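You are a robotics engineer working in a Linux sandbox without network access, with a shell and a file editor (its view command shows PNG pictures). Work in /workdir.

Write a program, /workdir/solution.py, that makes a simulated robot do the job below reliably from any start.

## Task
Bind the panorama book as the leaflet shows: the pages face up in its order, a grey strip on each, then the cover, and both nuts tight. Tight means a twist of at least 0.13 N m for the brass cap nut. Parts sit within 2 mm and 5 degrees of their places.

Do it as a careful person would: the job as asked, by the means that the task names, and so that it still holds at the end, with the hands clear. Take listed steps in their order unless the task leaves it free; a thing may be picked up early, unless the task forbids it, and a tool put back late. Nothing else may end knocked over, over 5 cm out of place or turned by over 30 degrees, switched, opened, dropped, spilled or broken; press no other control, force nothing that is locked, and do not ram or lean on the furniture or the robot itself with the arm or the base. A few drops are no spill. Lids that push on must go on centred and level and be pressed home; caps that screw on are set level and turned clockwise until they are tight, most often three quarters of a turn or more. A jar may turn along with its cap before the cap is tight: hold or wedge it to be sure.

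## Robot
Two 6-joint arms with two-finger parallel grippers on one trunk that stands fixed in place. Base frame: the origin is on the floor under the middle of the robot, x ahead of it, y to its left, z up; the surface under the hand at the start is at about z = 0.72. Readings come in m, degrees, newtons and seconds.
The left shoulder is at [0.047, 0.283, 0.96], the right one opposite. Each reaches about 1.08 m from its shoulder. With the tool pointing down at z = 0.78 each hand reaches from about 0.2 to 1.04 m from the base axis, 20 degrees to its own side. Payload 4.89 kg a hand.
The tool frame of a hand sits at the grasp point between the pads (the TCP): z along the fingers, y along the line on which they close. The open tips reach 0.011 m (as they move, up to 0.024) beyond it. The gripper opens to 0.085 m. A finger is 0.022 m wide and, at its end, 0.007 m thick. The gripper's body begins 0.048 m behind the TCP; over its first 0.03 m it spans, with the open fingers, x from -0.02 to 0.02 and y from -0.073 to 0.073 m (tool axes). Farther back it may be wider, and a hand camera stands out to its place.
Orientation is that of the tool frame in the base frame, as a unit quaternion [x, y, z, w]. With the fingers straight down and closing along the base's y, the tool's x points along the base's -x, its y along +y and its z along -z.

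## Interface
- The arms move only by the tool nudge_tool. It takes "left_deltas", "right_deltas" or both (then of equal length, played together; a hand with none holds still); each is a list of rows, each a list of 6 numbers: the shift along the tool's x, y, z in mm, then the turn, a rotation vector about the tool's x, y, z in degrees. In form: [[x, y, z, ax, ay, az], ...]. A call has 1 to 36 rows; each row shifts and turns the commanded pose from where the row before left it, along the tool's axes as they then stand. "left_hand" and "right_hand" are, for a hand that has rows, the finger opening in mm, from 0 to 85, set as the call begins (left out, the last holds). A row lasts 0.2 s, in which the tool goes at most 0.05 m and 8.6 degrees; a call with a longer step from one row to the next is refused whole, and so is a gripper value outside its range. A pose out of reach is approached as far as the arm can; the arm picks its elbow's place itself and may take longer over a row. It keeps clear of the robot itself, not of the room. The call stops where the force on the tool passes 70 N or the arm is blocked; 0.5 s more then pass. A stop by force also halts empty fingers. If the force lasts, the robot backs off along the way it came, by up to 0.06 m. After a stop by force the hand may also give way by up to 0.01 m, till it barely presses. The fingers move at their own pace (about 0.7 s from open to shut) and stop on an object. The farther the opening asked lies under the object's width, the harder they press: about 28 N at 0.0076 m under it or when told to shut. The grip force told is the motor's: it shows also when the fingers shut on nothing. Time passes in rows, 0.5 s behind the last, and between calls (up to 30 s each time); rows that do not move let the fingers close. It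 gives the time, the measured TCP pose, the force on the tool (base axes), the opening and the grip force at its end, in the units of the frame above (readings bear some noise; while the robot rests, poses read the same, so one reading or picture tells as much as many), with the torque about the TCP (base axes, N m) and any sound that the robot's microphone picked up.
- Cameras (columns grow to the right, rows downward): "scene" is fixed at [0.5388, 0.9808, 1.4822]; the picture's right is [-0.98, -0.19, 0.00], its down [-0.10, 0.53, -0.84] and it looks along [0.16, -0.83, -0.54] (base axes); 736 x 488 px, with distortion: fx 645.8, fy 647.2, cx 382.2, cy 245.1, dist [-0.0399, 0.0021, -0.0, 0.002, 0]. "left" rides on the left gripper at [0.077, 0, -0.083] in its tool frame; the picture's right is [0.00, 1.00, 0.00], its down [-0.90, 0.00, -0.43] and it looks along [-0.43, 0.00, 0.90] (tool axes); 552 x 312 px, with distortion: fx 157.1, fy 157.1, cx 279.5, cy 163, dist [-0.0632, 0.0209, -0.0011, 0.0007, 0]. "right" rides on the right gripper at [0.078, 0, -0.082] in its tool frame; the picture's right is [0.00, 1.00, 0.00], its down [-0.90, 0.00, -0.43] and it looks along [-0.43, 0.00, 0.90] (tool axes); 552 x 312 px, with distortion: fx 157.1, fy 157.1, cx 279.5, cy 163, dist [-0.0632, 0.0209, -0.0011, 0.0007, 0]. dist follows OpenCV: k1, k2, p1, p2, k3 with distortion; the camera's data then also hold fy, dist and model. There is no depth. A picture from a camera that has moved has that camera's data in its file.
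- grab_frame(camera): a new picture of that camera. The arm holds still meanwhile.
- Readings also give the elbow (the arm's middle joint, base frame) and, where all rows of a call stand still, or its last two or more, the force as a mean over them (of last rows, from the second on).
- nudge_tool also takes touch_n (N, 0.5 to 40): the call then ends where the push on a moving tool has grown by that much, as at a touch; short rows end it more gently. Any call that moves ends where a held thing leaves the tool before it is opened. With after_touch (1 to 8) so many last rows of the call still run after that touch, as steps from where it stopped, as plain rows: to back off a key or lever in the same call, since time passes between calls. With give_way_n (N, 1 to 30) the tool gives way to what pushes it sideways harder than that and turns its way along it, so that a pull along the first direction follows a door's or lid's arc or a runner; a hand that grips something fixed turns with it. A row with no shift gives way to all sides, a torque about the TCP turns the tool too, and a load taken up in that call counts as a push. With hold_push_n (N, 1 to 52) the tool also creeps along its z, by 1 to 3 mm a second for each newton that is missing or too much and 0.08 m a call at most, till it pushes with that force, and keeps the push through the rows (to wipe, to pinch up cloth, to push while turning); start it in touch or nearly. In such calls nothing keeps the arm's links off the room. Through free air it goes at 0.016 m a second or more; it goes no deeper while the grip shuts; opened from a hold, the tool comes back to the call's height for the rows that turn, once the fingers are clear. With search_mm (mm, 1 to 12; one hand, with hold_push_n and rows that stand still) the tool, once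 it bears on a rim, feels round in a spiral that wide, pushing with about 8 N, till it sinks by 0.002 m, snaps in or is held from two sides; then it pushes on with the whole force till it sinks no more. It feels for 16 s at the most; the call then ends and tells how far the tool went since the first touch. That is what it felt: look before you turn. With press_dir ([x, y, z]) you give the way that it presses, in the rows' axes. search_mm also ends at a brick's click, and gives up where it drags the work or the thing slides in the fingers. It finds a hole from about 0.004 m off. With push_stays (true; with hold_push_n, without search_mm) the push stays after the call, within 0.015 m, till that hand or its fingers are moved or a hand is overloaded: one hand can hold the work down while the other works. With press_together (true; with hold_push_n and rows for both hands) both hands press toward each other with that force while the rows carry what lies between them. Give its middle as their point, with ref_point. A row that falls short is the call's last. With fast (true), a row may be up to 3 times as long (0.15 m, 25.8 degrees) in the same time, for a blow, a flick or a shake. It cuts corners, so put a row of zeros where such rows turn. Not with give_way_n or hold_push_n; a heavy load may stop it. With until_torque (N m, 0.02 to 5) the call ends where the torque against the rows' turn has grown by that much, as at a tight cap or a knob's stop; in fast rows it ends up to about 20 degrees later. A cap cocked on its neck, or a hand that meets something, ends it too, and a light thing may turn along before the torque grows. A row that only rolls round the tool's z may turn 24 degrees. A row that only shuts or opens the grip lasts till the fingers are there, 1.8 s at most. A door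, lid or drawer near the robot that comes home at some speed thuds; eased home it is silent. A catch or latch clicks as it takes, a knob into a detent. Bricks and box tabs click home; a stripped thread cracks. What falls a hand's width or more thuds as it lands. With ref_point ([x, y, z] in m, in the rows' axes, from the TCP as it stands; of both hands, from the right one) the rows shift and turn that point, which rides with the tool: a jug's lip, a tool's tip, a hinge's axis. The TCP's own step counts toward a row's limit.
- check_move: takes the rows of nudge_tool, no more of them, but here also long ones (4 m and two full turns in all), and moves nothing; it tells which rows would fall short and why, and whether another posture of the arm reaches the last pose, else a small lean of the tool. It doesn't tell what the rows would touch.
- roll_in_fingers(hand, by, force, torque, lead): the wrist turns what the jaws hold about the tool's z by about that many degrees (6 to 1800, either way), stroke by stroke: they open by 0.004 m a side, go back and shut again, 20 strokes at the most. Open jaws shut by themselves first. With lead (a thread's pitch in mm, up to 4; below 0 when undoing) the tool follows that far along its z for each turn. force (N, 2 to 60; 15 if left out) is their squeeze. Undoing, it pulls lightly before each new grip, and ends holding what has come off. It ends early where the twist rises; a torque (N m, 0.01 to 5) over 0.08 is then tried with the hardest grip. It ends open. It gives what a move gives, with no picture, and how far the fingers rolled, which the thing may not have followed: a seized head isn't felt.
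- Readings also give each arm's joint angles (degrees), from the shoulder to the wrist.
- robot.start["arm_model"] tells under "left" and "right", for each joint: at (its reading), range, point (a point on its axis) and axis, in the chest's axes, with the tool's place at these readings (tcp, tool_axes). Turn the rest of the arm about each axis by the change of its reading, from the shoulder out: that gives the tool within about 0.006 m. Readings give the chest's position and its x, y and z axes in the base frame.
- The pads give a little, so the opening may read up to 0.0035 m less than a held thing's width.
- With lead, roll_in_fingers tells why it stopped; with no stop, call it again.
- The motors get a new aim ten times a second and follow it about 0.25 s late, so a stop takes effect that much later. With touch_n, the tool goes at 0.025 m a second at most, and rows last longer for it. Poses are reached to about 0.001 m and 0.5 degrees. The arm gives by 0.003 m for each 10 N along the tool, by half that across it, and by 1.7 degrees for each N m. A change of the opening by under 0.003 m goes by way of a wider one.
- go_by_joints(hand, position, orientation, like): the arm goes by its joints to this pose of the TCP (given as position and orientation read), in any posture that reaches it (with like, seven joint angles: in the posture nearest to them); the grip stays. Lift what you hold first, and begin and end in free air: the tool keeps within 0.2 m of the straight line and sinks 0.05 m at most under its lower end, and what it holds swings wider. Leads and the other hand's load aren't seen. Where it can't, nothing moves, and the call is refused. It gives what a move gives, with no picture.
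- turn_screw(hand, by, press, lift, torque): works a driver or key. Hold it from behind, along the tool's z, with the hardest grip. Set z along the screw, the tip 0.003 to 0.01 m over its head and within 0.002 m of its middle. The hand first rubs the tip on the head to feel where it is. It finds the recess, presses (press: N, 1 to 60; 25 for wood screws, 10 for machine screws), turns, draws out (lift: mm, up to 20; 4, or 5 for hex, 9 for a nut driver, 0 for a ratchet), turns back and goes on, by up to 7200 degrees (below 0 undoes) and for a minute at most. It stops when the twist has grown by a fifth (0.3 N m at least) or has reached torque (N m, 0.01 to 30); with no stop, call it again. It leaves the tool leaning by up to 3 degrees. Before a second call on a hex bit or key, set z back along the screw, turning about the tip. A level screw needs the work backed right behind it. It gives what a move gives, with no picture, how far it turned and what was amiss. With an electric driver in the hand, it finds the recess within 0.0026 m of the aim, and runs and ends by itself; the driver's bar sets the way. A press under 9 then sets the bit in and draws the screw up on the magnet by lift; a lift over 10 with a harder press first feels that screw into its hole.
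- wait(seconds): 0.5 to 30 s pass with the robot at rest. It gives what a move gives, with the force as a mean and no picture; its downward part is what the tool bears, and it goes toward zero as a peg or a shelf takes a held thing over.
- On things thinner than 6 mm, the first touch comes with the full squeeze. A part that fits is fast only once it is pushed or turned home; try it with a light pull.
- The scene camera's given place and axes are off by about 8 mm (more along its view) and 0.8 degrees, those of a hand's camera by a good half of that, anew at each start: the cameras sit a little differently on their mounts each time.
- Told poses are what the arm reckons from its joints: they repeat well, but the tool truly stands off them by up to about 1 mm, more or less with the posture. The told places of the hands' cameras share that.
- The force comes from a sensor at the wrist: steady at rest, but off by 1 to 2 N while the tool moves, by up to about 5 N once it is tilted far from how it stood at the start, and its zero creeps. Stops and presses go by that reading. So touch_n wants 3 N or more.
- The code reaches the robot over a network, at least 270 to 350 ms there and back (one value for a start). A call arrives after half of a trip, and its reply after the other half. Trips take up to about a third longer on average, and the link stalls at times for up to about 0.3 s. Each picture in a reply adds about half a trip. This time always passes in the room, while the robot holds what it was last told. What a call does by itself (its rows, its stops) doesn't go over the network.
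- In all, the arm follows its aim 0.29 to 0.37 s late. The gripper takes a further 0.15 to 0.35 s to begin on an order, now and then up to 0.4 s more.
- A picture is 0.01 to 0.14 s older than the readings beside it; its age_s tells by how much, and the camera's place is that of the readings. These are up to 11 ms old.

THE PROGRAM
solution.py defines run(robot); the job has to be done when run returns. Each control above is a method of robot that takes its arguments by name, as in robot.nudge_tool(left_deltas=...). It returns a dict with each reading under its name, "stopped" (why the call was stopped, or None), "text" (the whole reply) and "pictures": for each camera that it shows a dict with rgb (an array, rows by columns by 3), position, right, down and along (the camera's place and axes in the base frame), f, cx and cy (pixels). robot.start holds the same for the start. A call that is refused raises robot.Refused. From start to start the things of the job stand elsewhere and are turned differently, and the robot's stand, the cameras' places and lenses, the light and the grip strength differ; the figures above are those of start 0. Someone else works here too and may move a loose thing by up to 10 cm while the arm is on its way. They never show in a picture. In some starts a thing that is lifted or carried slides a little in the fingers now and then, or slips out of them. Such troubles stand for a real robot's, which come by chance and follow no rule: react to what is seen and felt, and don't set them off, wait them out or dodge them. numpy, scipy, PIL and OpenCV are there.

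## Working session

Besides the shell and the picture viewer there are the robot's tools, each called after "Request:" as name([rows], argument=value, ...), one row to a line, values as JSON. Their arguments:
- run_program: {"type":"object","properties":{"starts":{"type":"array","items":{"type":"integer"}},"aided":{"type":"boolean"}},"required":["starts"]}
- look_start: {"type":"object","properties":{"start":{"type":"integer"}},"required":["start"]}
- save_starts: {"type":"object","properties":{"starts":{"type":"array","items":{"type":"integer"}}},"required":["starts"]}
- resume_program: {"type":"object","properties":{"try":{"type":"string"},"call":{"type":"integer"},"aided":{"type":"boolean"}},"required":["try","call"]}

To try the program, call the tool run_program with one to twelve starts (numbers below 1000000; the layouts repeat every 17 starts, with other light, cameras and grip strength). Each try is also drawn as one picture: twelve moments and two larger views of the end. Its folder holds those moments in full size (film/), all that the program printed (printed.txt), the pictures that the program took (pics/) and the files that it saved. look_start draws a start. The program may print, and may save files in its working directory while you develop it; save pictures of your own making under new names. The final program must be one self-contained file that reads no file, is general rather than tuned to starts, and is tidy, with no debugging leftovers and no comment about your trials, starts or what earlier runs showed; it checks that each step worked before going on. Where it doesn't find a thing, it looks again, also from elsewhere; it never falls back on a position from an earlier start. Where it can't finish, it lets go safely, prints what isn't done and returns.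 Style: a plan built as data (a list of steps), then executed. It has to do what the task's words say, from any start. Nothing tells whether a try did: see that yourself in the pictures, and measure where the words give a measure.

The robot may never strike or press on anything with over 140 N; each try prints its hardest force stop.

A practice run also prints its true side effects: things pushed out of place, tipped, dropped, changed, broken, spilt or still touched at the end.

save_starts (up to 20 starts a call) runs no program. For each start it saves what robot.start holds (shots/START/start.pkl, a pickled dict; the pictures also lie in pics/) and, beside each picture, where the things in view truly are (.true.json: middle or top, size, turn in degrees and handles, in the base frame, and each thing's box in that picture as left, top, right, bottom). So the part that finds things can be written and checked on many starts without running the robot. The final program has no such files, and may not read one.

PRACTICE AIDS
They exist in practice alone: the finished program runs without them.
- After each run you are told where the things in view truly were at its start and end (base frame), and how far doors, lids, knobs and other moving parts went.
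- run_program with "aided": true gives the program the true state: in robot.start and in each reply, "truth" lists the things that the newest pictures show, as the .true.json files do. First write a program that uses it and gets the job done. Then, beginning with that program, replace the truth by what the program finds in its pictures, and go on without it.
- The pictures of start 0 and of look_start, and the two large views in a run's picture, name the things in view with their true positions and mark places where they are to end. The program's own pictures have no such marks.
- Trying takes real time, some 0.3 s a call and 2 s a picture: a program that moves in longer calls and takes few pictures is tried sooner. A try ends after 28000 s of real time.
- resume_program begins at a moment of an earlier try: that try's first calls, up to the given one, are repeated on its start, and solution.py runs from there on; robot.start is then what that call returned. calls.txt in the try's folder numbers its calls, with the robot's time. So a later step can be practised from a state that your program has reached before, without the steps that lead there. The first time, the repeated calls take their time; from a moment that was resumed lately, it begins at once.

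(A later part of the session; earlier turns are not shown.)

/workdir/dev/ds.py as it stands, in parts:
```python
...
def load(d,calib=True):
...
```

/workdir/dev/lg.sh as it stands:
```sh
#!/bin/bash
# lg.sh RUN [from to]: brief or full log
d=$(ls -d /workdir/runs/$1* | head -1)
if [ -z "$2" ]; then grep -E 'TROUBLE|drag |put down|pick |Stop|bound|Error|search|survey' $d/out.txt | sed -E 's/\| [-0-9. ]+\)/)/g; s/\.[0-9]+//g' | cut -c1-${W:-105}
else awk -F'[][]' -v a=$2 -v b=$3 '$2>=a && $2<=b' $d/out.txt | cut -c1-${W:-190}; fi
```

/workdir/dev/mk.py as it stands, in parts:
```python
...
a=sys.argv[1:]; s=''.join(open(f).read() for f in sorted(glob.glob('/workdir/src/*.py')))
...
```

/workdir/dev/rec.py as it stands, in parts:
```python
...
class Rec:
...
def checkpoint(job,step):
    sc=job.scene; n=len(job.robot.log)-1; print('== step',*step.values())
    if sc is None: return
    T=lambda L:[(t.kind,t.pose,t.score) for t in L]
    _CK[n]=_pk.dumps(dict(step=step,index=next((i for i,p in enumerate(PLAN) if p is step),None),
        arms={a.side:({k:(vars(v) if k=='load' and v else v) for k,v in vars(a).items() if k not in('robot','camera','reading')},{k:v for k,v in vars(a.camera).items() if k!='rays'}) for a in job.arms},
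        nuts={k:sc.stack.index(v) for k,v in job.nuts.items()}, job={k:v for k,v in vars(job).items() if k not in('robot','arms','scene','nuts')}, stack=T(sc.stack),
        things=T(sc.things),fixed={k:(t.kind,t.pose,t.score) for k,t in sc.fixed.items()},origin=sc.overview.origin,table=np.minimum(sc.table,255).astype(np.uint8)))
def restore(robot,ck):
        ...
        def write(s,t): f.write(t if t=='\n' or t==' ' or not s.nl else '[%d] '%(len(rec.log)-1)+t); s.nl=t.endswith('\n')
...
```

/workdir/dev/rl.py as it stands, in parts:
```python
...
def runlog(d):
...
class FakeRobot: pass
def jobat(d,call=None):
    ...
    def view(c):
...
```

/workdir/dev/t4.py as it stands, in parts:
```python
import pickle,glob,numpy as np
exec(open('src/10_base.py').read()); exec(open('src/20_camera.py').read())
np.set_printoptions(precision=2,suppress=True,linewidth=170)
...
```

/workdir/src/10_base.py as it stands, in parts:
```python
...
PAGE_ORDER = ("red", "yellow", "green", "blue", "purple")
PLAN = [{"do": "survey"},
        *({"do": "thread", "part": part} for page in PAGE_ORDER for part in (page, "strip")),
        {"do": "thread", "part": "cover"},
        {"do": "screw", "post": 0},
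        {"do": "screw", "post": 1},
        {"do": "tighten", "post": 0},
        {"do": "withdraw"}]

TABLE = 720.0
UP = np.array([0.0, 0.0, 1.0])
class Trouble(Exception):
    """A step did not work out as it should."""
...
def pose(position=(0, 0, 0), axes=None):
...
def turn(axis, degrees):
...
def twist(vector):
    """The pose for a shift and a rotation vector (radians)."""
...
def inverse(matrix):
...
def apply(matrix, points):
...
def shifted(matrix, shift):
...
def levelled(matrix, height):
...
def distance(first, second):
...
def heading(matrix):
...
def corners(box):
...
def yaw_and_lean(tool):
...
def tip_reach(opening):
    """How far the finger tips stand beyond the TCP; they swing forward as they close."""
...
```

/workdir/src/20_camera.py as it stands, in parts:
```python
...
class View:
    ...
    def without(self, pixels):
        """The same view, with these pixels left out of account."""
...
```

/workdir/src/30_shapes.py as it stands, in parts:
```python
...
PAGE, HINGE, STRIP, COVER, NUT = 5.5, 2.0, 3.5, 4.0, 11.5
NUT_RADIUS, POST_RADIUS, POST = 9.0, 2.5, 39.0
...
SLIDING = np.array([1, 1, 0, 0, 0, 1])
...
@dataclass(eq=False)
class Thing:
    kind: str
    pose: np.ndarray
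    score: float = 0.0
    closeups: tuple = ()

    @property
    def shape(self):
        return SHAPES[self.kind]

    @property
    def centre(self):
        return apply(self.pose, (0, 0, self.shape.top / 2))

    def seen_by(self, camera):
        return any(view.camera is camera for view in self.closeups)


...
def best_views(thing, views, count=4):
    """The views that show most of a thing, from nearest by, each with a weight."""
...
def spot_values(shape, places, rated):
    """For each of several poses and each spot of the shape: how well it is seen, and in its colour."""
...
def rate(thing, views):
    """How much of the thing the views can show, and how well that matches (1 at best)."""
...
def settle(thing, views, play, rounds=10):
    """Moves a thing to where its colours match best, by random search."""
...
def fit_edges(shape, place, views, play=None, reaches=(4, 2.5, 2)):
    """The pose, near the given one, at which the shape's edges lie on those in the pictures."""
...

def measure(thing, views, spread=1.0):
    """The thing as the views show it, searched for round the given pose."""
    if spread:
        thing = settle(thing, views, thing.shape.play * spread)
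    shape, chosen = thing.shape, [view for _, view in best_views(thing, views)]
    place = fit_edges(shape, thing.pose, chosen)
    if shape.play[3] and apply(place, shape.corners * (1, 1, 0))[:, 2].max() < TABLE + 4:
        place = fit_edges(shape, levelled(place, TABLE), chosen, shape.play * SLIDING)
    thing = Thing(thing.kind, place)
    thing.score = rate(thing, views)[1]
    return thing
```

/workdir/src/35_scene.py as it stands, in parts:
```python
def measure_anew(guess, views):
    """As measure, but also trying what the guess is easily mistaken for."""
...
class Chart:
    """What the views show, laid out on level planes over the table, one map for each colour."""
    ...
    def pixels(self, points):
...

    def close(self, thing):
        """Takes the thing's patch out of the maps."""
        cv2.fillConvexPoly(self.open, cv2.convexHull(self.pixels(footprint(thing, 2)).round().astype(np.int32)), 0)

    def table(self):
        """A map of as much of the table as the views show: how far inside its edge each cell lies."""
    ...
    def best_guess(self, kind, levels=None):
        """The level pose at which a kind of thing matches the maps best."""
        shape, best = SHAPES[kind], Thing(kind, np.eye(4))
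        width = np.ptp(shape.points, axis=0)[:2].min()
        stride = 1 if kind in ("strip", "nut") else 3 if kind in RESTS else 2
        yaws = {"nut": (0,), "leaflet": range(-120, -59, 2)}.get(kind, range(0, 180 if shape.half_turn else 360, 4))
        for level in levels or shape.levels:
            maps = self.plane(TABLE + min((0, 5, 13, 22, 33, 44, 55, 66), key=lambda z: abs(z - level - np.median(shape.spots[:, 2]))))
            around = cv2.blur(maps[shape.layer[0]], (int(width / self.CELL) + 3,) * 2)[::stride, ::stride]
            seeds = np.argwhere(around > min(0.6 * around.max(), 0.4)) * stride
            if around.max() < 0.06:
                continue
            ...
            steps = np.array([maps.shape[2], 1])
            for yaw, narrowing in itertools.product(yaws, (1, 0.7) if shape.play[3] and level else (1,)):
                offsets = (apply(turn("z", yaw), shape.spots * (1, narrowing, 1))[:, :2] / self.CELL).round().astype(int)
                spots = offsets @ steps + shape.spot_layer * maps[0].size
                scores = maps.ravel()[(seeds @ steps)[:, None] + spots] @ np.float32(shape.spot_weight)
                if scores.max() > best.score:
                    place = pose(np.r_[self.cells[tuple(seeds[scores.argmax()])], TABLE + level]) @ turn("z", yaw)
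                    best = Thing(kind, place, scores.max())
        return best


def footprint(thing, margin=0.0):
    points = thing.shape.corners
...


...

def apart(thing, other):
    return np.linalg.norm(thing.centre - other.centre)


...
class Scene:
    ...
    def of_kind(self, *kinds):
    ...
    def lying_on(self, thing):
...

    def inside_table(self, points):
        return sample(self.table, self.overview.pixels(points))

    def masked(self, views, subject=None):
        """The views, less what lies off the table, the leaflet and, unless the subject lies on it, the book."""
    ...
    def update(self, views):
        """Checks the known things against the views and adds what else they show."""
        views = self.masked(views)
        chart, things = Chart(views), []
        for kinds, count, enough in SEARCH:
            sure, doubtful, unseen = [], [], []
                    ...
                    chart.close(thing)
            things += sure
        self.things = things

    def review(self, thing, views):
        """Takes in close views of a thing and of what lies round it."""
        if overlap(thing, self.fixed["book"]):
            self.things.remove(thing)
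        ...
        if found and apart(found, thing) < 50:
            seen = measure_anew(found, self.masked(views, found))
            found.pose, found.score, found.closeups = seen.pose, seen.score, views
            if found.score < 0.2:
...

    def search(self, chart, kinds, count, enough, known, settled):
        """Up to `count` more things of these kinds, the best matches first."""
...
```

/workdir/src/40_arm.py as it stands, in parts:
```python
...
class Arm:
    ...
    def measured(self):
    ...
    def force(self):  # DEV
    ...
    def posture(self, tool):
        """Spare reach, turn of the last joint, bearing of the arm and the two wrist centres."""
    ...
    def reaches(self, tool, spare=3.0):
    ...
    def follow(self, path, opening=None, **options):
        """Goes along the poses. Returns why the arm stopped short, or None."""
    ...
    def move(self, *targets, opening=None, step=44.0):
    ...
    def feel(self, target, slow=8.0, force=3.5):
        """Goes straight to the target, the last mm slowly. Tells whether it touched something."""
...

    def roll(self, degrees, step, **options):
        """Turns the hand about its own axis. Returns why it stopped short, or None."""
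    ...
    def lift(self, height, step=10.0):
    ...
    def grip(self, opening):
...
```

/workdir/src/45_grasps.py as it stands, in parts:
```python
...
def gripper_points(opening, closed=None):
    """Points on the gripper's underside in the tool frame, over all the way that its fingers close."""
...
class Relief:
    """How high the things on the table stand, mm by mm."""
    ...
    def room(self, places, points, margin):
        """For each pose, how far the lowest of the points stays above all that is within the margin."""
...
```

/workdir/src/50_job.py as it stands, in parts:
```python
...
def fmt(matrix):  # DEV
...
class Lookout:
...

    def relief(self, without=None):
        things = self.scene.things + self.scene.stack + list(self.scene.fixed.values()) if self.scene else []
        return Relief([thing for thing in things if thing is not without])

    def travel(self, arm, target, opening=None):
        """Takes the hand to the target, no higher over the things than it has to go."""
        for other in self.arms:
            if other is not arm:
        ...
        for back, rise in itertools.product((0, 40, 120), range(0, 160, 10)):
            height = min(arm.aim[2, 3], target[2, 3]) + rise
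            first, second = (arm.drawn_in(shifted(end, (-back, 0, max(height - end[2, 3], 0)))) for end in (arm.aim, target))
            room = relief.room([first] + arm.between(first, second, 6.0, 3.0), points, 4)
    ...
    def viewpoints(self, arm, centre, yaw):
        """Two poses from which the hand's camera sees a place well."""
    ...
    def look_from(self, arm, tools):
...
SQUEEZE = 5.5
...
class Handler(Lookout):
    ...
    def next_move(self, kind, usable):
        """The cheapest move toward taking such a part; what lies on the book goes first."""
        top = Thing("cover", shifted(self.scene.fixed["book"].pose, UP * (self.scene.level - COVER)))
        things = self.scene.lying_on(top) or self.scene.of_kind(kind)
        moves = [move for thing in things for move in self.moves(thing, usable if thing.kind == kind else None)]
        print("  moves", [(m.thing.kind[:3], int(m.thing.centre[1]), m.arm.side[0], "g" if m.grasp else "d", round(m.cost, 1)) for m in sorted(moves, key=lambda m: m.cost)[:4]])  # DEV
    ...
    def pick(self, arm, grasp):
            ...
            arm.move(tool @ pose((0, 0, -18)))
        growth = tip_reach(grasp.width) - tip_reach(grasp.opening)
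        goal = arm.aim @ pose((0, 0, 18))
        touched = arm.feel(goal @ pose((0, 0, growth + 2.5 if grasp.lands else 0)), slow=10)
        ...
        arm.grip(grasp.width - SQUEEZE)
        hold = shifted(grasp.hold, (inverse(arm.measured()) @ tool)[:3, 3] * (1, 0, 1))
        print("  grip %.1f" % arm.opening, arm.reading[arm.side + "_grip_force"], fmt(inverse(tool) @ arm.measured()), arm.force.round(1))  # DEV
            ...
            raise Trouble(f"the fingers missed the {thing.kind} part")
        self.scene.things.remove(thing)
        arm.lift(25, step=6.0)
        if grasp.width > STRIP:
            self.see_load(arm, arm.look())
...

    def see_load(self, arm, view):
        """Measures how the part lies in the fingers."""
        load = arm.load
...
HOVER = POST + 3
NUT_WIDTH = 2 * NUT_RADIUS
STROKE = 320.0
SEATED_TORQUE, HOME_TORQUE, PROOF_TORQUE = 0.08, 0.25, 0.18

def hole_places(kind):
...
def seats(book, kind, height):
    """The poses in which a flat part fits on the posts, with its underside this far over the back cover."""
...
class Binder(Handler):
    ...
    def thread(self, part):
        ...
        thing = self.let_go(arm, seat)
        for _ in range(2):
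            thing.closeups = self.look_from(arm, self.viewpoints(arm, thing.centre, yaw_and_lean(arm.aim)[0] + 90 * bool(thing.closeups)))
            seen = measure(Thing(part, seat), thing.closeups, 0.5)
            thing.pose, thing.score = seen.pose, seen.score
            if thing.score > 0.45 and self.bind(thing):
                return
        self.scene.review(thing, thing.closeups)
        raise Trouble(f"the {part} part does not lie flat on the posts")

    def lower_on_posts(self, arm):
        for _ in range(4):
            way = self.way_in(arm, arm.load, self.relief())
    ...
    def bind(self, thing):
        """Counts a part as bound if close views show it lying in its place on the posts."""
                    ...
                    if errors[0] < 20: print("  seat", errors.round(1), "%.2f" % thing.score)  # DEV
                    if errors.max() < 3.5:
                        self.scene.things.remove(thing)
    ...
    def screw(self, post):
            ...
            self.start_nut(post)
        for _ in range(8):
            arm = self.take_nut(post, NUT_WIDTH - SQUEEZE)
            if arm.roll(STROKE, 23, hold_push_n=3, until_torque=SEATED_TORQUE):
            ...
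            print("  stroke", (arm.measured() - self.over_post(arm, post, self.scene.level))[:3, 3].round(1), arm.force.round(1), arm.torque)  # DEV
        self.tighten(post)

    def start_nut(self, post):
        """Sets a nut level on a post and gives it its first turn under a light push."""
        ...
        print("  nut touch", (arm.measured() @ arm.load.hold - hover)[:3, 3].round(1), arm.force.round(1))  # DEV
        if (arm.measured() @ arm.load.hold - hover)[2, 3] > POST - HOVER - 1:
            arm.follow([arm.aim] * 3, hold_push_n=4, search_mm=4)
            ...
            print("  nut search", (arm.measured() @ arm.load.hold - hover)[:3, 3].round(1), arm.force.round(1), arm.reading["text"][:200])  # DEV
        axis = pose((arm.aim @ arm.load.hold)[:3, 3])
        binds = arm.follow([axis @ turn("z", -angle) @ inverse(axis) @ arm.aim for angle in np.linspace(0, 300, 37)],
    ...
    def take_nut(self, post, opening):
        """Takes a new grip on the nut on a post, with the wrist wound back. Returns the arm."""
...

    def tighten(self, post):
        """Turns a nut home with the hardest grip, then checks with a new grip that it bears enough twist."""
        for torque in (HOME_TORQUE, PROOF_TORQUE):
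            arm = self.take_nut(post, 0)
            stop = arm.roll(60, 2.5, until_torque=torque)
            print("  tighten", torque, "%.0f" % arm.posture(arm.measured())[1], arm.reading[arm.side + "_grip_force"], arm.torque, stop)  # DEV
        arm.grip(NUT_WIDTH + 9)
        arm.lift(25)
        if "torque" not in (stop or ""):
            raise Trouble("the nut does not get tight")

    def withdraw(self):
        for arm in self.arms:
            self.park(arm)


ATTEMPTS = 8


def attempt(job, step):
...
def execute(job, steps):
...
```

View /workdir/v/a.png

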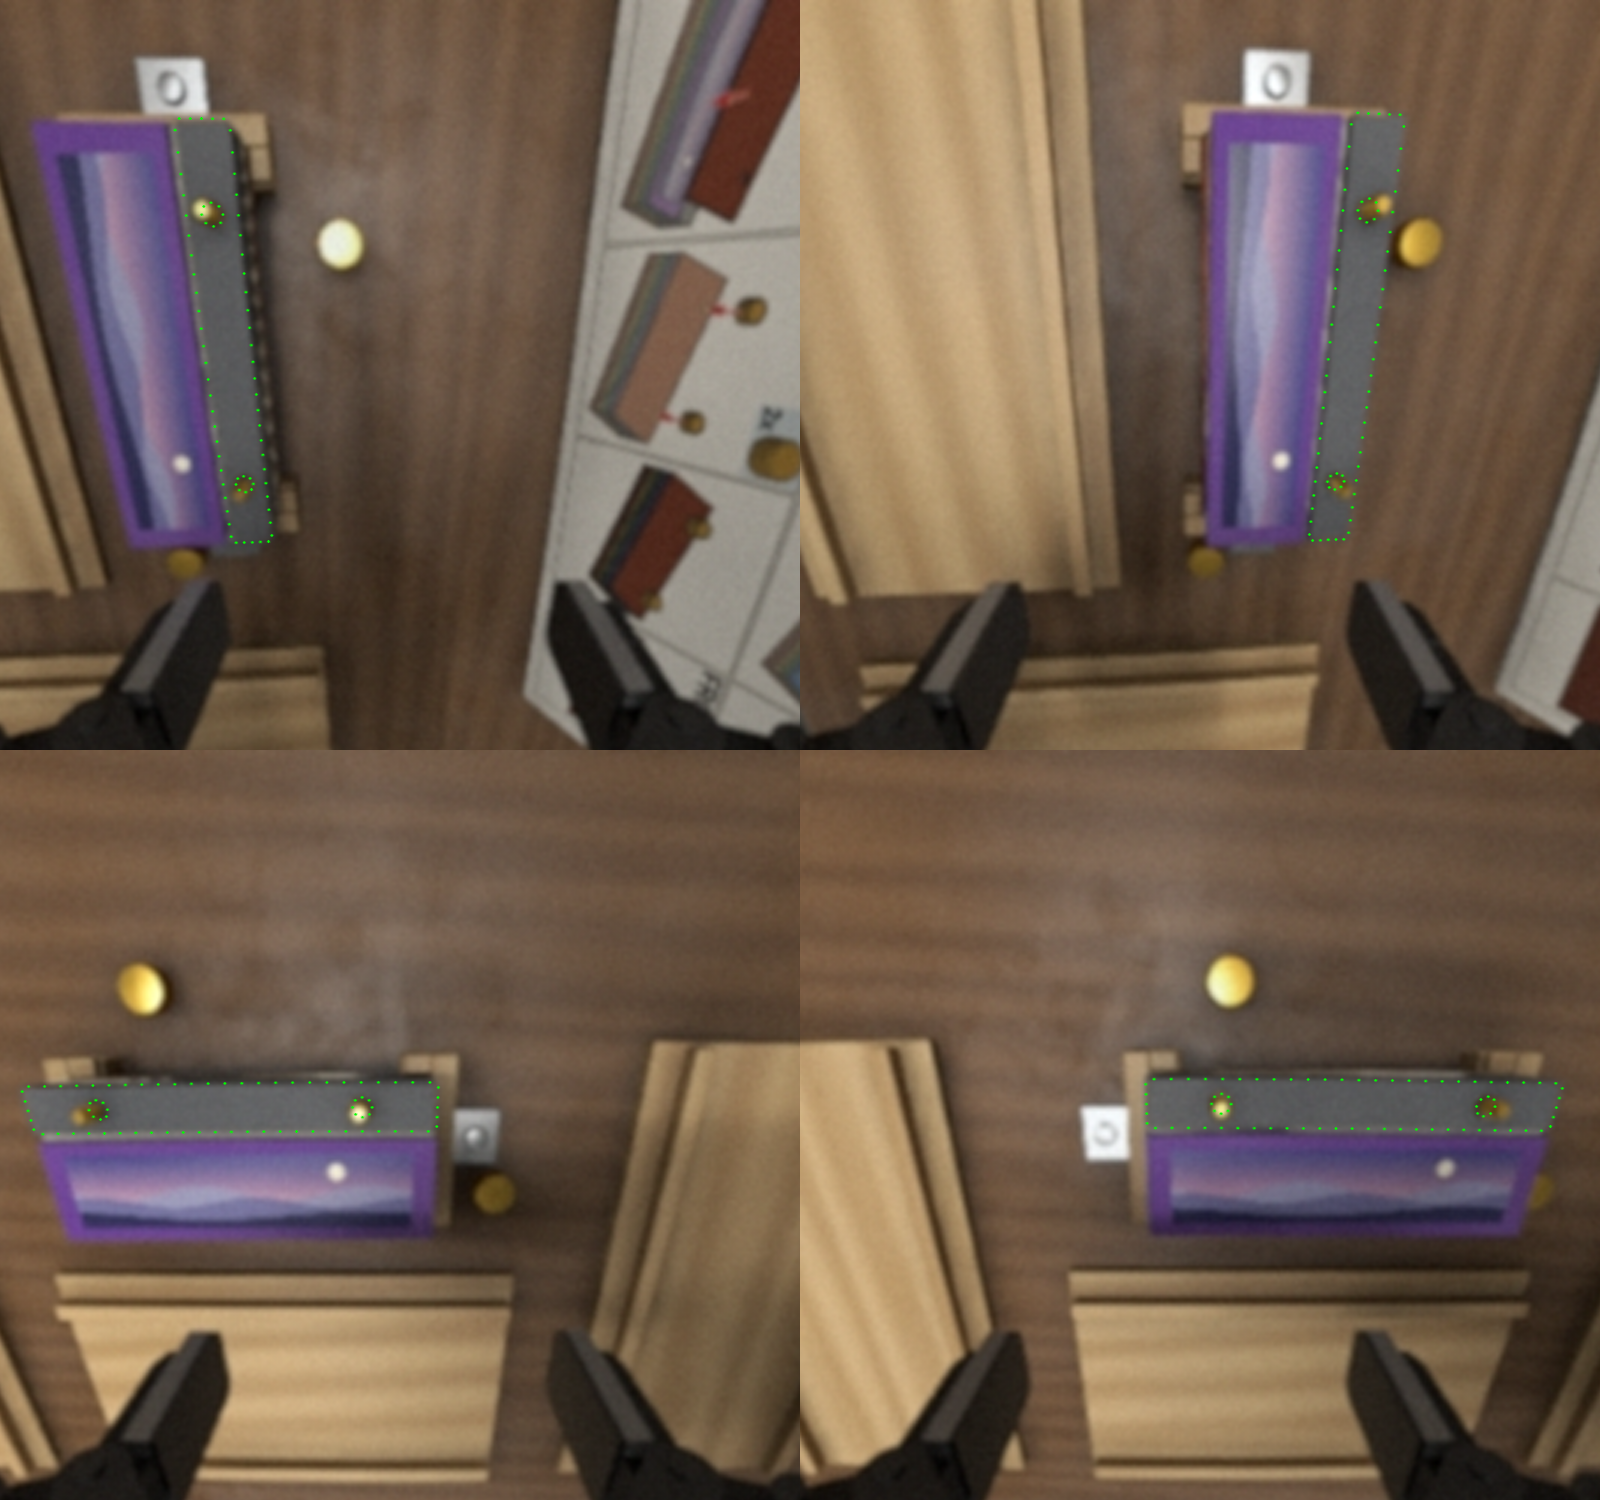

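```bash
cd /workdir/dev; cat > t20.py <<'E'
from rl import *
import re
for run in sys.argv[1:]:
    d,L,P=runlog(run); txt=open(d+'/out.txt').read().split('\n'); kind=None; o=[]
    for i,l in enumerate(txt):
        if '] pick ' in l: kind=l.split()[2]
        if 'seated' in l:
            c=int(l[1:l.index(']')]); job,view,_,_=jobat(run,c); vs=[view(n) for n in sorted(P) if n>c][:2]; h=vs[0].side
            seat=seats(job.books[h],kind,job.scene.level)[0]
            t=measure(Thing(kind,seat),vs,0); e=np.abs(apply(t.pose,hole_places(kind))-apply(seat,hole_places(kind))).max(0)
            o.append('%d%s %.2f/%.2f %.0f,%.0f'%(c,kind[0],rate(Thing(kind,seat),vs)[1],t.score,e[:2].max(),e[2]))
    print(run[-2:],' | '.join(o).replace('0.','.'))
E
python3 t20.py 019_start34 019_start35 019_start37 019_start38 019_start40 019_start41 019_start43
```

```text
34 70r .92/.92 0,0 | 103s .75/.76 1,1 | 132y .91/.92 0,0 | 158s .76/.75 0,0 | 196g .84/.84 1,0 | 224s .81/.76 1,5 | 276s .76/.76 1,3 | 304b .90/.92 0,4 | 336s .78/.77 1,5 | 369p .90/.90 0,4 | 398p .90/.90 0,3 | 430s .31/.43 2,7 | 552s -.04/.18 3,5
35 89r .89/.89 1,0 | 132s .86/.87 1,1 | 160y .91/.92 1,0 | 185s .59/.63 1,1 | 214g .90/.90 1,0 | 317s .63/.60 0,1 | 354b .92/.93 1,1 | 394s .86/.78 1,2 | 421p .90/.90 0,1 | 449s .84/.86 1,2 | 542c 1.18/1.19 1,1
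37 73r .89/.88 1,0 | 105s .82/.82 1,1 | 131y .88/.90 0,1 | 206s .60/.58 2,1 | 236g .91/.91 0,0 | 270s .83/.83 1,1 | 312b .92/.93 0,1 | 344s .86/.81 1,2 | 369p .92/.91 1,0 | 431s .69/.67 0,1 | 552c 1.19/1.20 1,1
38 72r .90/.90 1,0 | 101s .76/.75 1,0 | 126y .91/.92 0,0 | 157s .75/.72 1,1 | 191g .92/.92 1,0 | 232s .76/.75 1,1 | 260b .91/.91 1,0 | 287s .76/.79 2,2 | 316p .91/.91 1,0 | 345s .81/.79 1,1 | 376c 1.16/1.16 1,1
40 104r .89/.89 1,0 | 136s .71/.72 1,1 | 165y .91/.92 0,0 | 209s .79/.80 1,1 | 260g .90/.90 0,0 | 317s .76/.74 0,1 | 343b .93/.93 1,0 | 476s .76/.78 1,0 | 502p .89/.88 0,0
41 78r .91/.90 1,0 | 106s .83/.82 1,0 | 137y .90/.89 0,0 | 175s .34/.59 0,5 | 212s .61/.57 0,4 | 240s .62/.60 1,4 | 268s .63/.59 1,4 | 298s .57/.56 1,5 | 328s .60/.57 0,3 | 356g .87/.91 1,4 | 384g .89/.90 0,4 | 419g .90/.90 0,4 | 451g .89/.90 1,4 | 480g .90/.91 0,4 | 509g .90/.90 0,4 | 536g .83/.91 1,4 | 563g .88/.90 1,4
43 78r .89/.90 1,0 | 104s .66/.67 0,0 | 131y .90/.92 1,0 | 157s .85/.84 1,1 | 182g .90/.91 1,0 | 217s .68/.68 1,1 | 242b .93/.93 1,1 | 269s .72/.74 1,0 | 299p .90/.90 1,0 | 333s .69/.70 1,0 | 360c 1.17/1.16 0,0
```

```bash
cd /workdir; python3 - <<'E'
import re
def sub(f,a,b,n=1):
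    s=open(f).read(); assert s.count(a)>=1,(f,a); assert n==0 or s.count(a)==n,(f,a,s.count(a)); open(f,'w').write(s.replace(a,b))
open('/workdir/dev/ed.py','w').write('''def sub(f,a,b,n=1):
    f='/workdir/src/'+f; s=open(f).read(); assert s.count(a)>=1,(f,a); assert n==0 or s.count(a)==n,(f,a,s.count(a)); open(f,'w').write(s.replace(a,b))
def between(f,a,b,new):
    f='/workdir/src/'+f; s=open(f).read(); assert s.count(a)==1,(f,a,s.count(a)); i=s.index(a); j=s.index(b,i+1) if b else len(s); open(f,'w').write(s[:i]+new+s[j:])
''')
E
cp -r src dev/src_019
cd dev; python3 - <<'E'
from ed import *
sub('30_shapes.py','''class Thing:
    kind: str
    pose: np.ndarray
    score: float = 0.0
    closeups: tuple = ()
''','''class Thing:
    """A thing on the table. `under` names the part that hides some of it."""
    kind: str
    pose: np.ndarray
    score: float = 0.0
    closeups: tuple = ()
    under: str = None
''')
between('30_shapes.py','def measure(thing',None,'''def measure(thing, views, spread=1.0, freedom=1):
    """The thing as the views show it, searched for round the given pose."""
    shape = thing.shape
    if spread:
        thing = settle(thing, views, shape.play * freedom * spread)
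    chosen = [view for _, view in best_views(thing, views)]
    place = fit_edges(shape, thing.pose, chosen, shape.play * freedom)
    if shape.play[3] and apply(place, shape.corners * (1, 1, 0))[:, 2].max() < TABLE + 4:
        place = fit_edges(shape, levelled(place, TABLE), chosen, shape.play * SLIDING)
    thing = Thing(thing.kind, place)
    thing.score = rate(thing, views)[1]
    return thing
''')
sub('35_scene.py','''            for yaw, narrowing in itertools.product(yaws, (1, 0.7) if shape.play[3] and level else (1,)):
                offsets = (apply(turn("z", yaw), shape.spots * (1, narrowing, 1))[:, :2] / self.CELL).round().astype(int)
''','''            for yaw, (narrowing, slide) in itertools.product(yaws, variants if level else variants[1:]):
                local = turn("z", yaw) @ pose((slide, 0, 0))
                offsets = (apply(local, shape.spots * (1, narrowing, 1))[:, :2] / self.CELL).round().astype(int)
''')
sub('35_scene.py','''                    place = pose(np.r_[self.cells[tuple(seeds[scores.argmax()])], TABLE + level]) @ turn("z", yaw)
                    best = Thing(kind, place, scores.max())
''','''                    best = Thing(kind, pose(np.r_[self.cells[tuple(seeds[scores.argmax()])], TABLE + level]) @ local, scores.max())
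''')
sub('35_scene.py','''        for level in levels or shape.levels:
''','''        # A part that leans looks narrower, and the middle of a strip may be hidden.
        variants = [(0.7, 0)] * bool(shape.play[3]) + [(1, 0)] + [(1, -45), (1, 45)] * (kind == "strip")
        for level in levels or shape.levels:
''')
sub('35_scene.py','variants if level else variants[1:]','variants')
sub('35_scene.py','''        """Takes the thing's patch out of the maps."""
        cv2.fillConvexPoly(self.open, cv2.convexHull(self.pixels(footprint(thing, 2)).round().astype(np.int32)), 0)
''','''        """Takes the thing's patch out of the maps."""
        self.open &= 1 - self.patch(thing, 2)
''')
sub('35_scene.py','''    def close(self, thing):
''','''    def patch(self, thing, margin):
        points = thing.shape.corners
        points = apply(thing.pose, points + margin * np.sign(points - points.mean(0)) * (1, 1, 0))
        return cv2.fillConvexPoly(np.zeros_like(self.open), cv2.convexHull(self.pixels(points).round().astype(np.int32)), 1)

    def close(self, thing):
''')
between('35_scene.py','def footprint(','def apart(','''def shared(thing, other):
    """Which spots of a thing's rim lie over or under the other thing."""
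    points = apply(inverse(other.pose) @ thing.pose, thing.shape.spots[thing.shape.inside])[:, :2]
    box = other.shape.corners[:, :2]
    return np.all((points > box.min(0)) & (points < box.max(0)), 1)


def overlap(thing, other):
    return shared(thing, other).mean()


def hides(page, strip, views):
    """Whether the views show the page and not the strip where the two cross."""
    spots, rated = np.flatnonzero(shared(strip, page)), best_views(strip, views)
    return len(spots) > 2 and bool(rated) and np.quantile(spot_values(strip.shape, strip.pose[None], rated)[1][0, spots], 0.35) < 0.3


def lies_on(upper, lower):
    points = apply(inverse(upper.pose) @ lower.pose, lower.shape.face)
    below = np.all(np.abs(points[:, :2]) < upper.shape.corners[:, :2].max(0) - 0.5, 1)
    return below.sum() > 1 and upper.under != lower.kind and (lower.under == upper.kind or points[below, 2].mean() < 2.8)


''')
sub('35_scene.py','''            things += sure
        self.things = things
''','''            things += sure
        self.things = things
        for strip in self.of_kind("strip"):
            if rate(strip, views)[0] > 0.6:
                strip.under = next((page.kind for page in self.of_kind(*PAGE_ORDER, "cover") if hides(page, strip, views)), None)
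''')
sub('35_scene.py','''    def search(self, chart''','''    def search_wedged(self, views):
        """Looks for a strip that sticks in a bound page, having come along with it."""
        book = self.fixed["book"]
        chart, found = Chart(self.masked(views, book)), []
        for page in (page for page in self.stack if page.kind in PAGE_ORDER):
            chart.open = chart.patch(page, 70) - chart.patch(page, 3)
            for _ in range(3):
                guess = chart.best_guess("strip", (page.pose[2, 3] + 1 - TABLE,))
                if guess.score < 0.12:
                    break
                chart.close(guess)
                strip = measure(guess, chart.views, freedom=SLIDING)
                print("   wedged?", page.kind, "%.2f %.2f %.2f" % (guess.score, strip.score, overlap(strip, page)), strip.centre.round(), hides(page, strip, chart.views))  # DEV
                if strip.score > 0.2 and overlap(strip, page) < 0.8 and hides(page, strip, chart.views):
                    found.append(replace(strip, under=page.kind))
        return max(found, key=lambda strip: strip.score, default=None)

    def search(self, chart''')
E
grep -n footprint ../src/*.py
cat > t26.py <<'E'
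from rl import *
import io,contextlib
for run in sys.argv[1:]:
    d,L,P=runlog(run); txt=open(d+'/out.txt').read().split('\n'); kind=None; done=set()
    for i,l in enumerate(txt):
        if '] pick ' in l: kind=l.split()[2]
        if 'seated' in l and kind in PAGE_ORDER and kind not in done:
            done.add(kind)
            c=int(l[1:l.index(']')]); job,view,_,_=jobat(run,c); vs=[view(n) for n in sorted(P) if n>c][:2]; h=vs[0].side
            job.scene.stack.append(Thing(kind,seats(job.books[h],kind,job.scene.level)[0])); t0=time.time()
            f=io.StringIO()
            with contextlib.redirect_stdout(f): w=job.scene.search_wedged(vs)
            ls=[x.replace('   wedged? ','') for x in f.getvalue().split('\n') if 'True' in x]
            print(run[-2:],c,kind,'%.1fs'%(time.time()-t0),ls,w and (w.under,round(heading(w.pose))))
E
python3 t26.py 019_start34 019_start41 019_start35 019_start40
```

```text
34 70 red 0.3s [] None
34 132 yellow 0.4s [] None
34 196 green 0.5s ['yellow 0.38 0.60 0.43 [827. -77. 749.] True', 'green 0.37 0.62 0.47 [827. -78. 754.] True'] ('green', 134)
34 304 blue 0.6s ['red 0.23 0.16 0.45 [827. -82. 744.] True', 'yellow 0.33 0.32 0.45 [826. -79. 749.] True', 'green 0.33 0.41 0.43 [826. -77. 754.] True', 'blue 0.23 0.27 0.45 [825. -75. 760.] True'] ('green', 133)
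34 369 purple 0.7s ['red 0.25 0.23 0.47 [826. -76. 744.] True', 'yellow 0.36 0.43 0.43 [825. -78. 749.] True', 'green 0.36 0.48 0.43 [826. -78. 754.] True', 'blue 0.26 0.29 0.47 [827. -79. 760.] True', 'purple 0.26 0.10 0.48 [832. -80. 765.] True'] ('green', 133)
41 78 red 0.3s [] None
41 137 yellow 0.7s ['red 0.50 0.44 0.22 [801.  -2. 744.] True', 'yellow 0.60 0.68 0.18 [801.  -6. 749.] True'] ('yellow', 105)
41 356 green 0.5s [] None
35 89 red 0.5s [] None
35 160 yellow 0.4s [] None
35 214 green 0.8s [] None
35 354 blue 0.6s [] None
35 421 purple 0.8s [] None
40 104 red 0.4s [] None
40 165 yellow 0.3s [] None
40 260 green 0.3s [] None
40 343 blue 0.3s [] None
40 502 purple 0.4s [] None
```

```bash
cd /workdir/dev; python3 - <<'E'
from ed import *
sub('35_scene.py','''                    found.append(replace(strip, under=page.kind))
        return max(found, key=lambda strip: strip.score, default=None)
''','''                    found.append(replace(strip, under=page.kind))
        if found:
            strip = max(found, key=lambda strip: strip.score)
            self.things = [thing for thing in self.things if thing.kind != "strip" or overlap(thing, strip) < 0.3] + [strip]
''')
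sub('35_scene.py','''        book = self.fixed["book"]
        chart, found = Chart(self.masked(views, book)), []
''','''        chart, found = Chart(self.masked(views, self.fixed["book"])), []
''')
sub('35_scene.py','''        views = self.masked(views)
        chart, things = Chart(views), []
''','''        whole, views = views, self.masked(views)
        chart, things = Chart(views), []
''')
sub('35_scene.py','''            if rate(strip, views)[0] > 0.6:
                strip.under = next((page.kind for page in self.of_kind(*PAGE_ORDER, "cover") if hides(page, strip, views)), None)
''','''            if rate(strip, views)[0] > 0.6 and not self.holder(strip):
                strip.under = next((page.kind for page in self.of_kind(*PAGE_ORDER, "cover") if hides(page, strip, views)), None)
        self.search_wedged(whole)
''')
sub('35_scene.py','''            seen = measure_anew(found, self.masked(views, found))
''','''            seen = found if self.holder(found) else measure_anew(found, self.masked(views, found))
''')
sub('35_scene.py','''    def inside_table(self''','''    def holder(self, thing):
        """The bound page that a thing is wedged in, if there is one."""
        return next((page for page in self.stack if page.kind == thing.under and overlap(thing, page)), None)

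    def on_book(self):
        """The loose things that stick in the bound pages or lie on them."""
        top = Thing("book", shifted(self.fixed["book"].pose, UP * self.level))
        return [thing for thing in self.things if self.holder(thing)] or self.lying_on(Thing("cover", shifted(top.pose, -UP * COVER)))

    def inside_table(self''')
sub('35_scene.py','''        top = Thing("book", shifted(self.fixed["book"].pose, UP * self.level))
        return [thing for thing in self.things if self.holder(thing)] or self.lying_on(Thing("cover", shifted(top.pose, -UP * COVER)))
''','''        top = Thing("cover", shifted(self.fixed["book"].pose, UP * (self.level - COVER)))
        return [thing for thing in self.things if self.holder(thing)] or self.lying_on(top)
''')
sub('50_job.py','''        top = Thing("cover", shifted(self.scene.fixed["book"].pose, UP * (self.scene.level - COVER)))
        things = self.scene.lying_on(top) or self.scene.of_kind(kind)
''','''        things = self.scene.on_book() or self.scene.of_kind(kind)
''')
between('50_job.py','    def relief(self, without=None):','    def travel(','''    def relief(self, without=None):
        """The heights of all things but one; a strip that it hides may as well stick in it as lie under it."""
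        things = self.scene.things + self.scene.stack + list(self.scene.fixed.values()) if self.scene else []
        return Relief([replace(thing, pose=shifted(thing.pose, UP * 3)) if without and thing.under == without.kind else thing
                       for thing in things if thing is not without])

''')
sub('50_job.py','''            height = min(arm.aim[2, 3], target[2, 3]) + rise
''','''            height = (max if arm.load else min)(arm.aim[2, 3], target[2, 3]) + rise
''')
between('50_job.py','        growth = tip_reach(grasp.width) - tip_reach(grasp.opening)\n','        hold = shifted(grasp.hold','''        self.close_on(arm, grasp, tool)
''')
sub('50_job.py','''        self.scene.things.remove(thing)
        arm.lift(25, step=6.0)
''','''        if self.scene.holder(thing):
            self.draw_out(arm, thing)
        self.scene.things.remove(thing)
        arm.lift(25, step=6.0)
''')
sub('50_job.py','''    def see_load(self, arm, view):
''','''    def close_on(self, arm, grasp, tool):
        """Lowers the open fingers and closes them; where their tips meet something, they keep in touch with it."""
        growth = tip_reach(grasp.width) - tip_reach(grasp.opening)
        goal = arm.aim @ pose((0, 0, 18))
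        if not arm.feel(goal @ pose((0, 0, (growth + 4) * grasp.lands)), slow=11):
            arm.move(goal @ pose((0, 0, 1.5 * grasp.lands)))
            print("  no touch", fmt(inverse(tool) @ arm.measured()), "growth %.1f" % growth)  # DEV
            return arm.grip(grasp.width - SQUEEZE)
        print("  touch", fmt(inverse(tool) @ arm.measured()), "growth %.1f" % growth)  # DEV
        arm.press()
        print("  press", fmt(inverse(tool) @ arm.measured()), arm.force.round(1))  # DEV
        if growth - (inverse(tool) @ arm.measured())[2, 3] > (2.5 if grasp.lands else 4):
            raise Trouble("the fingers came down on something")
        return arm.press(grasp.width - SQUEEZE)

    def draw_out(self, arm, strip):
        """Slides the held strip out of the bound page that it sticks in; the posts hold the page back."""
        page, relief = self.scene.holder(strip), self.relief(strip)
        loose = Relief([thing for thing in self.scene.things + list(self.scene.fixed.values()) if thing is not strip])
        fingers = gripper_points(arm.load.width)
        for length, angle in itertools.product(range(10, 160, 10), sorted(range(0, 360, 15), key=lambda a: abs(a % 180 - 90), reverse=True)):
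            way = (strip.pose @ turn("z", angle))[:3, 0] * np.arange(0, length + 10, 2)[:, None]
            tools, places = ([shifted(start, shift) for shift in way] for start in (arm.aim, strip.pose))
            if overlap(Thing("strip", places[-5]), page) or not arm.reaches(tools[-1], 6):
                continue
            if all(room.min() > min(room[0], 0) - 1 for room in (relief.room(tools, fingers, 1), loose.room(places, strip.shape.sole, 1))):
                stuck = arm.feel(tools[-1], slow=length, force=20)
                print("  draw", length, angle, stuck, (arm.measured() - tools[0])[:3, 3].round(1), arm.force.round(1), arm.opening)  # DEV
                if not stuck:
                    return
                break
        arm.load = None
        arm.grip(arm.opening + 6)
        raise Trouble("the strip does not come out of the page")

    def see_load(self, arm, view):
''')
sub('40_arm.py','''    def roll(self''','''    def press(self, opening=None):
        """Keeps a light push along the fingers for a moment, or while they move."""
        self.follow([self.aim] * 4, opening, hold_push_n=4)
        self.aim = self.measured()

    def roll(self''')
between('50_job.py','''        for _ in range(2):
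            thing.closeups = self.look_from''','''    def lower_on_posts''','''        for _ in range(2):
            thing.closeups = self.look_from(arm, self.viewpoints(arm, thing.centre, yaw_and_lean(arm.aim)[0] + 90 * bool(thing.closeups)))
            seen = measure(Thing(part, seat), thing.closeups, 0)
            thing.pose, thing.score = seen.pose, seen.score
            if thing.score > 0.45 and self.bind(thing):
                self.scene.search_wedged(thing.closeups)
                return
        self.scene.review(thing, thing.closeups)
        raise Trouble(f"the {part} part does not lie on the posts")

''')
sub('50_job.py','if errors.max() < 3.5:','if np.all(errors < (3.5, 3.5, 6)):')
between('50_job.py','''        if (arm.measured() @ arm.load.hold - hover)[2, 3] > POST - HOVER - 1:''','''        axis = pose(''','')
between('50_job.py','''    def tighten(self, post):''','''    def withdraw''','''    def tighten(self, post):
        """Turns a nut home with the hardest grip, then checks with a new grip that it bears enough twist."""
        for _ in range(2):
            stop = self.take_nut(post, 0).roll(70, 4, until_torque=HOME_TORQUE)
            print("  home", stop)  # DEV
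            if stop:
                break
        arm = self.take_nut(post, 0)
        stop = arm.roll(60, 2.5, until_torque=PROOF_TORQUE)
        print("  proof %.0f" % arm.posture(arm.measured())[1], arm.reading[arm.side + "_grip_force"], arm.torque, stop)  # DEV
        self.leave_nut(arm)
        if "torque" not in (stop or ""):
            raise Trouble("the nut does not get tight")

    def leave_nut(self, arm):
        arm.grip(NUT_WIDTH + 9)
        arm.lift(25)

''')
sub('50_job.py','''        self.tighten(post)

    def start_nut''','''        self.leave_nut(arm)

    def start_nut''')
sub('50_job.py','0.08, 0.25, 0.18','0.08, 0.22, 0.15')
sub('10_base.py','''        {"do": "screw", "post": 0},
        {"do": "screw", "post": 1},
        {"do": "tighten", "post": 0},
''','''        *({"do": "screw", "post": post} for post in (0, 1)),
        *({"do": "tighten", "post": post} for post in (1, 0, 1)),
''')
sub('50_job.py','''        for _ in range(8):
            arm = self.take_nut(post, NUT_WIDTH - SQUEEZE)''','''        for _ in range(9):
            arm = self.take_nut(post, NUT_WIDTH - SQUEEZE)''')
E
grep -n "T=lambda\|Thing(\*t)" rec.py | head; sed -i 's/T=lambda L:\[(t.kind,t.pose,t.score) for t in L\]/T=lambda L:[(t.kind,t.pose,t.score,(),t.under) for t in L]/' rec.py
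cat > e5.py <<'E'

def run(robot):
    job=restore(robot,CK)
    arm=min(job.arms,key=lambda a:distance(a.aim,job.scene.fixed["book"].pose))
    job.scene.search_wedged(job.look_from(arm,job.viewpoints(arm,job.scene.stack[-1].centre,yaw_and_lean(arm.aim)[0])))
    execute(job,PLAN[CK["index"]:CK["index"]+1])
E
cd ..; python3 dev/mk.py 019_start34 202 e5.py; cd dev; python3 t12.py
```

```text
21:    T=lambda L:[(t.kind,t.pose,t.score) for t in L]
32:    sc=job.scene=Scene.__new__(Scene); sc.stack=[Thing(*t) for t in ck['stack']]; sc.things=[Thing(*t) for t in ck['things']]; sc.fixed={k:Thing(*t) for k,t in ck['fixed'].items()}
0 2.5 7.1 
1 2.5 6.8 
2 2.5 9.0 
3 2.4 8.5 nut[899.  40.] e[-0.  4. -0.] dy0 t0/0 s0.79
4 2.4 8.7 MISS strip [ 723. -137.]
5 2.5 11.3 leaflet[1053. -200.] e[1. 6. 0.] dy0 t0/0 s0.69; EXTRA rest [902. 532. 728.] 0.65
6 2.6 8.7 strip[ 621. -100.] e[0. 0. 1.] dy-0 t0/26 s0.75; MISS strip [781. -56.]
7 2.5 8.9 red[925. 170.] e[-1.  1.  5.] dy1 t0/1 s0.93; purple[810. 163.] e[-1.  0.  4.] dy1 t8/8 s0.91; short rest[ 761. -246.] e[10. -0.  0.] dy-0 t0/0 s0.82; rest[689.  17.] e[ 1. -9.  0.] dy-0 t0/0 s0.65
8 2.7 7.8 MISS strip [667. 149.]
9 2.7 8.9 
10 2.5 7.9 
11 2.4 12.3 
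12 2.6 9.9 nut[ 920. -229.] e[-4.  0. -0.] dy0 t0/0 s0.93; leaflet[992. -93.] e[ 1. -4.  0.] dy-0 t0/0 s0.85
13 2.5 9.2 strip[640.  24.] e[-42.  10.   2.] dy0 t6/6 s0.79; strip[631. -62.] e[-23. -15.   1.] dy1 t7/6 s0.36; strip[ 718. -445.] e[-4. -6. -3.] dy0 t13/9 s0.78
14 2.5 7.8 
15 2.3 9.3 nut[ 953. -221.] e[-4.  1. -0.] dy0 t0/0 s0.92; nut[887.  82.] e[-4.  0. -0.] dy0 t0/0 s0.95; MISS rest [ 741. -294.]
16 2.5 6.6 MISS strip [ 670. -167.]
```

Request:
resume_program(try="019_start34", call=202, aided=true)

```text
start 34: the program ran to its end; ended at 1057 s after 295 calls; force stops 0; side effects: none; picture: runs/020_start34/film.png
truly, at the start (base frame, m): red album page middle [0.666, -0.019, 0.74], turned 8.0 degrees; spacer strip middle [0.666, 0.055, 0.728], turned -18.0 degrees; yellow album page middle [0.768, -0.318, 0.74], turned -91.0 degrees; spacer strip middle [0.94, 0.146, 0.729], turned -92.0 degrees; green album page middle [0.912, 0.135, 0.734], turned 49.0 degrees; spacer strip middle [0.679, -0.068, 0.739], turned -1.0 degrees; blue album page middle [0.903, -0.306, 0.733], turned 75.0 degrees; spacer strip middle [0.589, 0.082, 0.722], turned 78.0 degrees; purple album page middle [0.724, 0.275, 0.732], turned -174.0 degrees; spacer strip middle [0.733, -0.116, 0.739], turned -124.0 degrees; front album cover middle [0.665, -0.355, 0.737], turned 79.0 degrees; brass cap nut middle [0.92, -0.115, 0.726], turned -41.0 degrees; brass cap nut middle [0.898, -0.004, 0.726], turned 76.0 degrees; page rest middle [0.755, 0.185, 0.728], turned -90.0 degrees; cover rest middle [0.768, -0.318, 0.728], turned -91.0 degrees; strip rest middle [0.679, -0.068, 0.728], turned -1.0 degrees
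truly, at the end (base frame, m): red album page middle [0.827, -0.046, 0.746], turned -76.0 degrees; spacer strip middle [0.679, -0.044, 0.739], turned 179.0 degrees; yellow album page middle [0.828, -0.047, 0.751], turned -76.0 degrees; spacer strip middle [0.679, -0.103, 0.74], turned -1.0 degrees; green album page middle [0.689, -0.13, 0.74], turned 135.0 degrees; blue album page middle [0.903, -0.306, 0.733], turned 75.0 degrees; spacer strip middle [0.873, -0.054, 0.732], turned 102.0 degrees; purple album page middle [0.724, 0.275, 0.732], turned -174.0 degrees; spacer strip middle [0.847, -0.042, 0.752], turned 104.0 degrees; front album cover middle [0.665, -0.355, 0.737], turned 79.0 degrees; brass cap nut middle [0.92, -0.115, 0.726], turned -41.0 degrees; brass cap nut middle [0.898, -0.004, 0.726], turned 76.0 degrees; yellow felt pen middle [0.8, 0.576, 0.795], turned -90.0 degrees; red felt pen middle [0.85, 0.576, 0.795], turned -90.0 degrees
 (-0.0 -0.0 0.0 | 0.0 0.0 0.0)
[293] TROUBLE the holes did not take the posts
[295] Stopped: the holes did not take the posts. Not done: thread strip
 real 491 cpu 82
```

```bash
cd /workdir; W=170 dev/lg.sh 020_start34 0 45 | grep -v -E 'home|wedged\?' ; python3 dev/rl.py calls 020_start34 8 20
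```

```text
[4] == step thread strip
[4]   moves [('str', -77, 'r', 'g', 4.1), ('str', -77, 'l', 'g', 4.2)]
[9] inspect r strip [827. -78. 754.] -> [([826.9, -76.7, 754.0], 0, 0.58)]
[9]   moves [('str', -76, 'r', 'g', 3.0), ('str', -76, 'l', 'g', 4.1)]
[9] pick strip right (826.9 -76.7 752.3 | 0.0 0.0 134.0) 0.58 cost 3.6 w 16/26 True (61.6 -0.0 24.8 | -0.0 16.0 0.0)
[11]   last look (-0.5 0.1 0.0 | 0.0 0.0 -0.2) 1.00 0.60
[14]   no touch (-0.1 -0.5 0.7 | 0.1 0.2 0.0) growth 0.5
[15]   grip 15.9 22.3 (0.1 -0.6 -0.5 | 0.3 0.1 0.2) [ 0.8 -0.9  3.1]
[16]   draw 50 75 True [-14.5  -8.1   0.9] [0.1 1.2 1.3] 8.4
[17] TROUBLE the strip does not come out of the page
[18]   moves [('str', -76, 'r', 'g', 4.6), ('str', -76, 'l', 'g', 6.8)]
[22] inspect r strip [827. -77. 754.] -> [([819.5, -76.1, 756.4], 2, 0.54)]
[22]   moves [('str', -76, 'r', 'g', 0.5), ('str', -76, 'l', 'g', 1.6)]
[22] pick strip right (819.5 -76.0 754.6 | 0.2 -2.9 148.0) 0.54 cost 0.8 w 16/26 True (28.3 -0.0 25.3 | 0.0 8.0 0.0)
[24]   last look (-0.3 0.1 0.0 | -0.0 -0.0 0.0) 1.00 0.56
[26]   touch (0.7 -0.3 -3.6 | -0.1 0.3 -0.1) growth 0.5
[27]   press (0.5 -0.3 -3.2 | -0.1 0.3 -0.2) [-0.5 -0.9  4. ]
[27] TROUBLE the fingers came down on something
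[28]   moves [('str', -76, 'r', 'g', 2.3), ('str', -76, 'l', 'g', 2.4)]
[32] inspect r strip [819. -76. 756.] -> [([820.3, -76.1, 754.0], 0, 0.55)]
[32]   moves [('str', -76, 'r', 'g', 1.2), ('str', -76, 'l', 'g', 2.3)]
[32] pick strip right (820.3 -76.1 752.3 | 0.0 0.0 148.3) 0.55 cost 1.6 w 16/26 False (40.0 0.0 22.8 | 0.0 -0.0 0.0)
[34]   last look (0.0 0.2 0.0 | 0.0 0.0 -0.3) 1.00 0.59
[36]   touch (0.8 -0.5 -8.4 | 0.0 0.0 0.1) growth 0.5
[37]   press (0.6 -0.6 -8.0 | 0.0 0.1 0.1) [-0.1 -1.3  3.7]
[37] TROUBLE the fingers came down on something
[38]   moves [('str', -76, 'r', 'g', 3.2), ('str', -76, 'l', 'g', 3.4)]
[42] inspect r strip [820. -76. 754.] -> [([816.6, -74.4, 749.4], 0, 0.25)]
[42]   moves [('str', -74, 'r', 'g', 4.1), ('str', -74, 'l', 'g', 5.3)]
[42] pick strip right (816.6 -74.4 747.7 | 0.0 0.0 150.4) 0.25 cost 2.1 w 16/26 False (48.1 0.0 23.6 | -0.0 8.0 0.0)
[44]   last look (-0.4 -0.4 0.0 | 0.0 0.0 -2.4) 1.00 0.54
8 nudge r 6 [   0.1 -109.9    0.5   -0.1    0.1   -0. ] {'right_hand': 85.0} t444.8 [831.5  -1.1 833. ] w84.7 g0 [0.5, -0.7, -0.4] 
9 look right
10 nudge r 6 [-20.3  54.9  29.4  -0.   16.   -0.1] {'right_hand': 26.0} t452.3 [779.9 -26.4 801.8] w25.5 g0 [1.1, 0.4, 0.0] 
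11 look right
12 nudge r 2 [ 0.4  0.   7.3 -0.   0.1  0.1] {} t454.2 [781.7 -28.8 794.7] w25.5 g0 [0.8, 0.6, 0.1] 
13 nudge r 15 [ 0.   0.  22.5  0.   0.   0. ] {'touch_n': 3.5} t458.2 [785.4 -33.  773.7] w25.5 g0 [0.9, 0.0, 0.7] 
14 nudge r 2 [ 0.  0. -3.  0.  0.  0.] {} t459.6 [784.9 -32.4 776.4] w25.5 g0 [1.2, -0.4, 0.1] 
15 nudge r 1 [0. 0. 0. 0. 0. 0.] {'right_hand': 10.5} t461.2 [784.9 -32.3 777.6] w15.9 g22 [0.8, -0.9, 3.1] 
16 nudge r 36 [-10.1  39.6  -2.9   0.    0.    0. ] {'touch_n': 20} t464.9 [770.3 -41.1 776.5] w8.4 g0 [0.1, 1.2, 1.3] stopped in row 14 (right hand): the held thing left the tool
17 nudge r 1 [0. 0. 0. 0. 0. 0.] {'right_hand': 14.4} t466.2 [770.4 -41.1 776.4] w14.8 g0 [0.6, 0.8, 0.4] 
18 nudge r 5 [  8.3   0.  -28.8   0.    0.    0. ] {} t468.3 [770.4 -41.3 806.3] w14.8 g0 [0.7, 0.5, -0.5] 
19 nudge r 6 [ 17.7  39.  -23.4   0.  -16.   -0.2] {'right_hand': 85.0} t471.8 [750.9 -77.4 832.8] w85.3 g0 [0.5, 0.1, 0.0] 
20 look right
```

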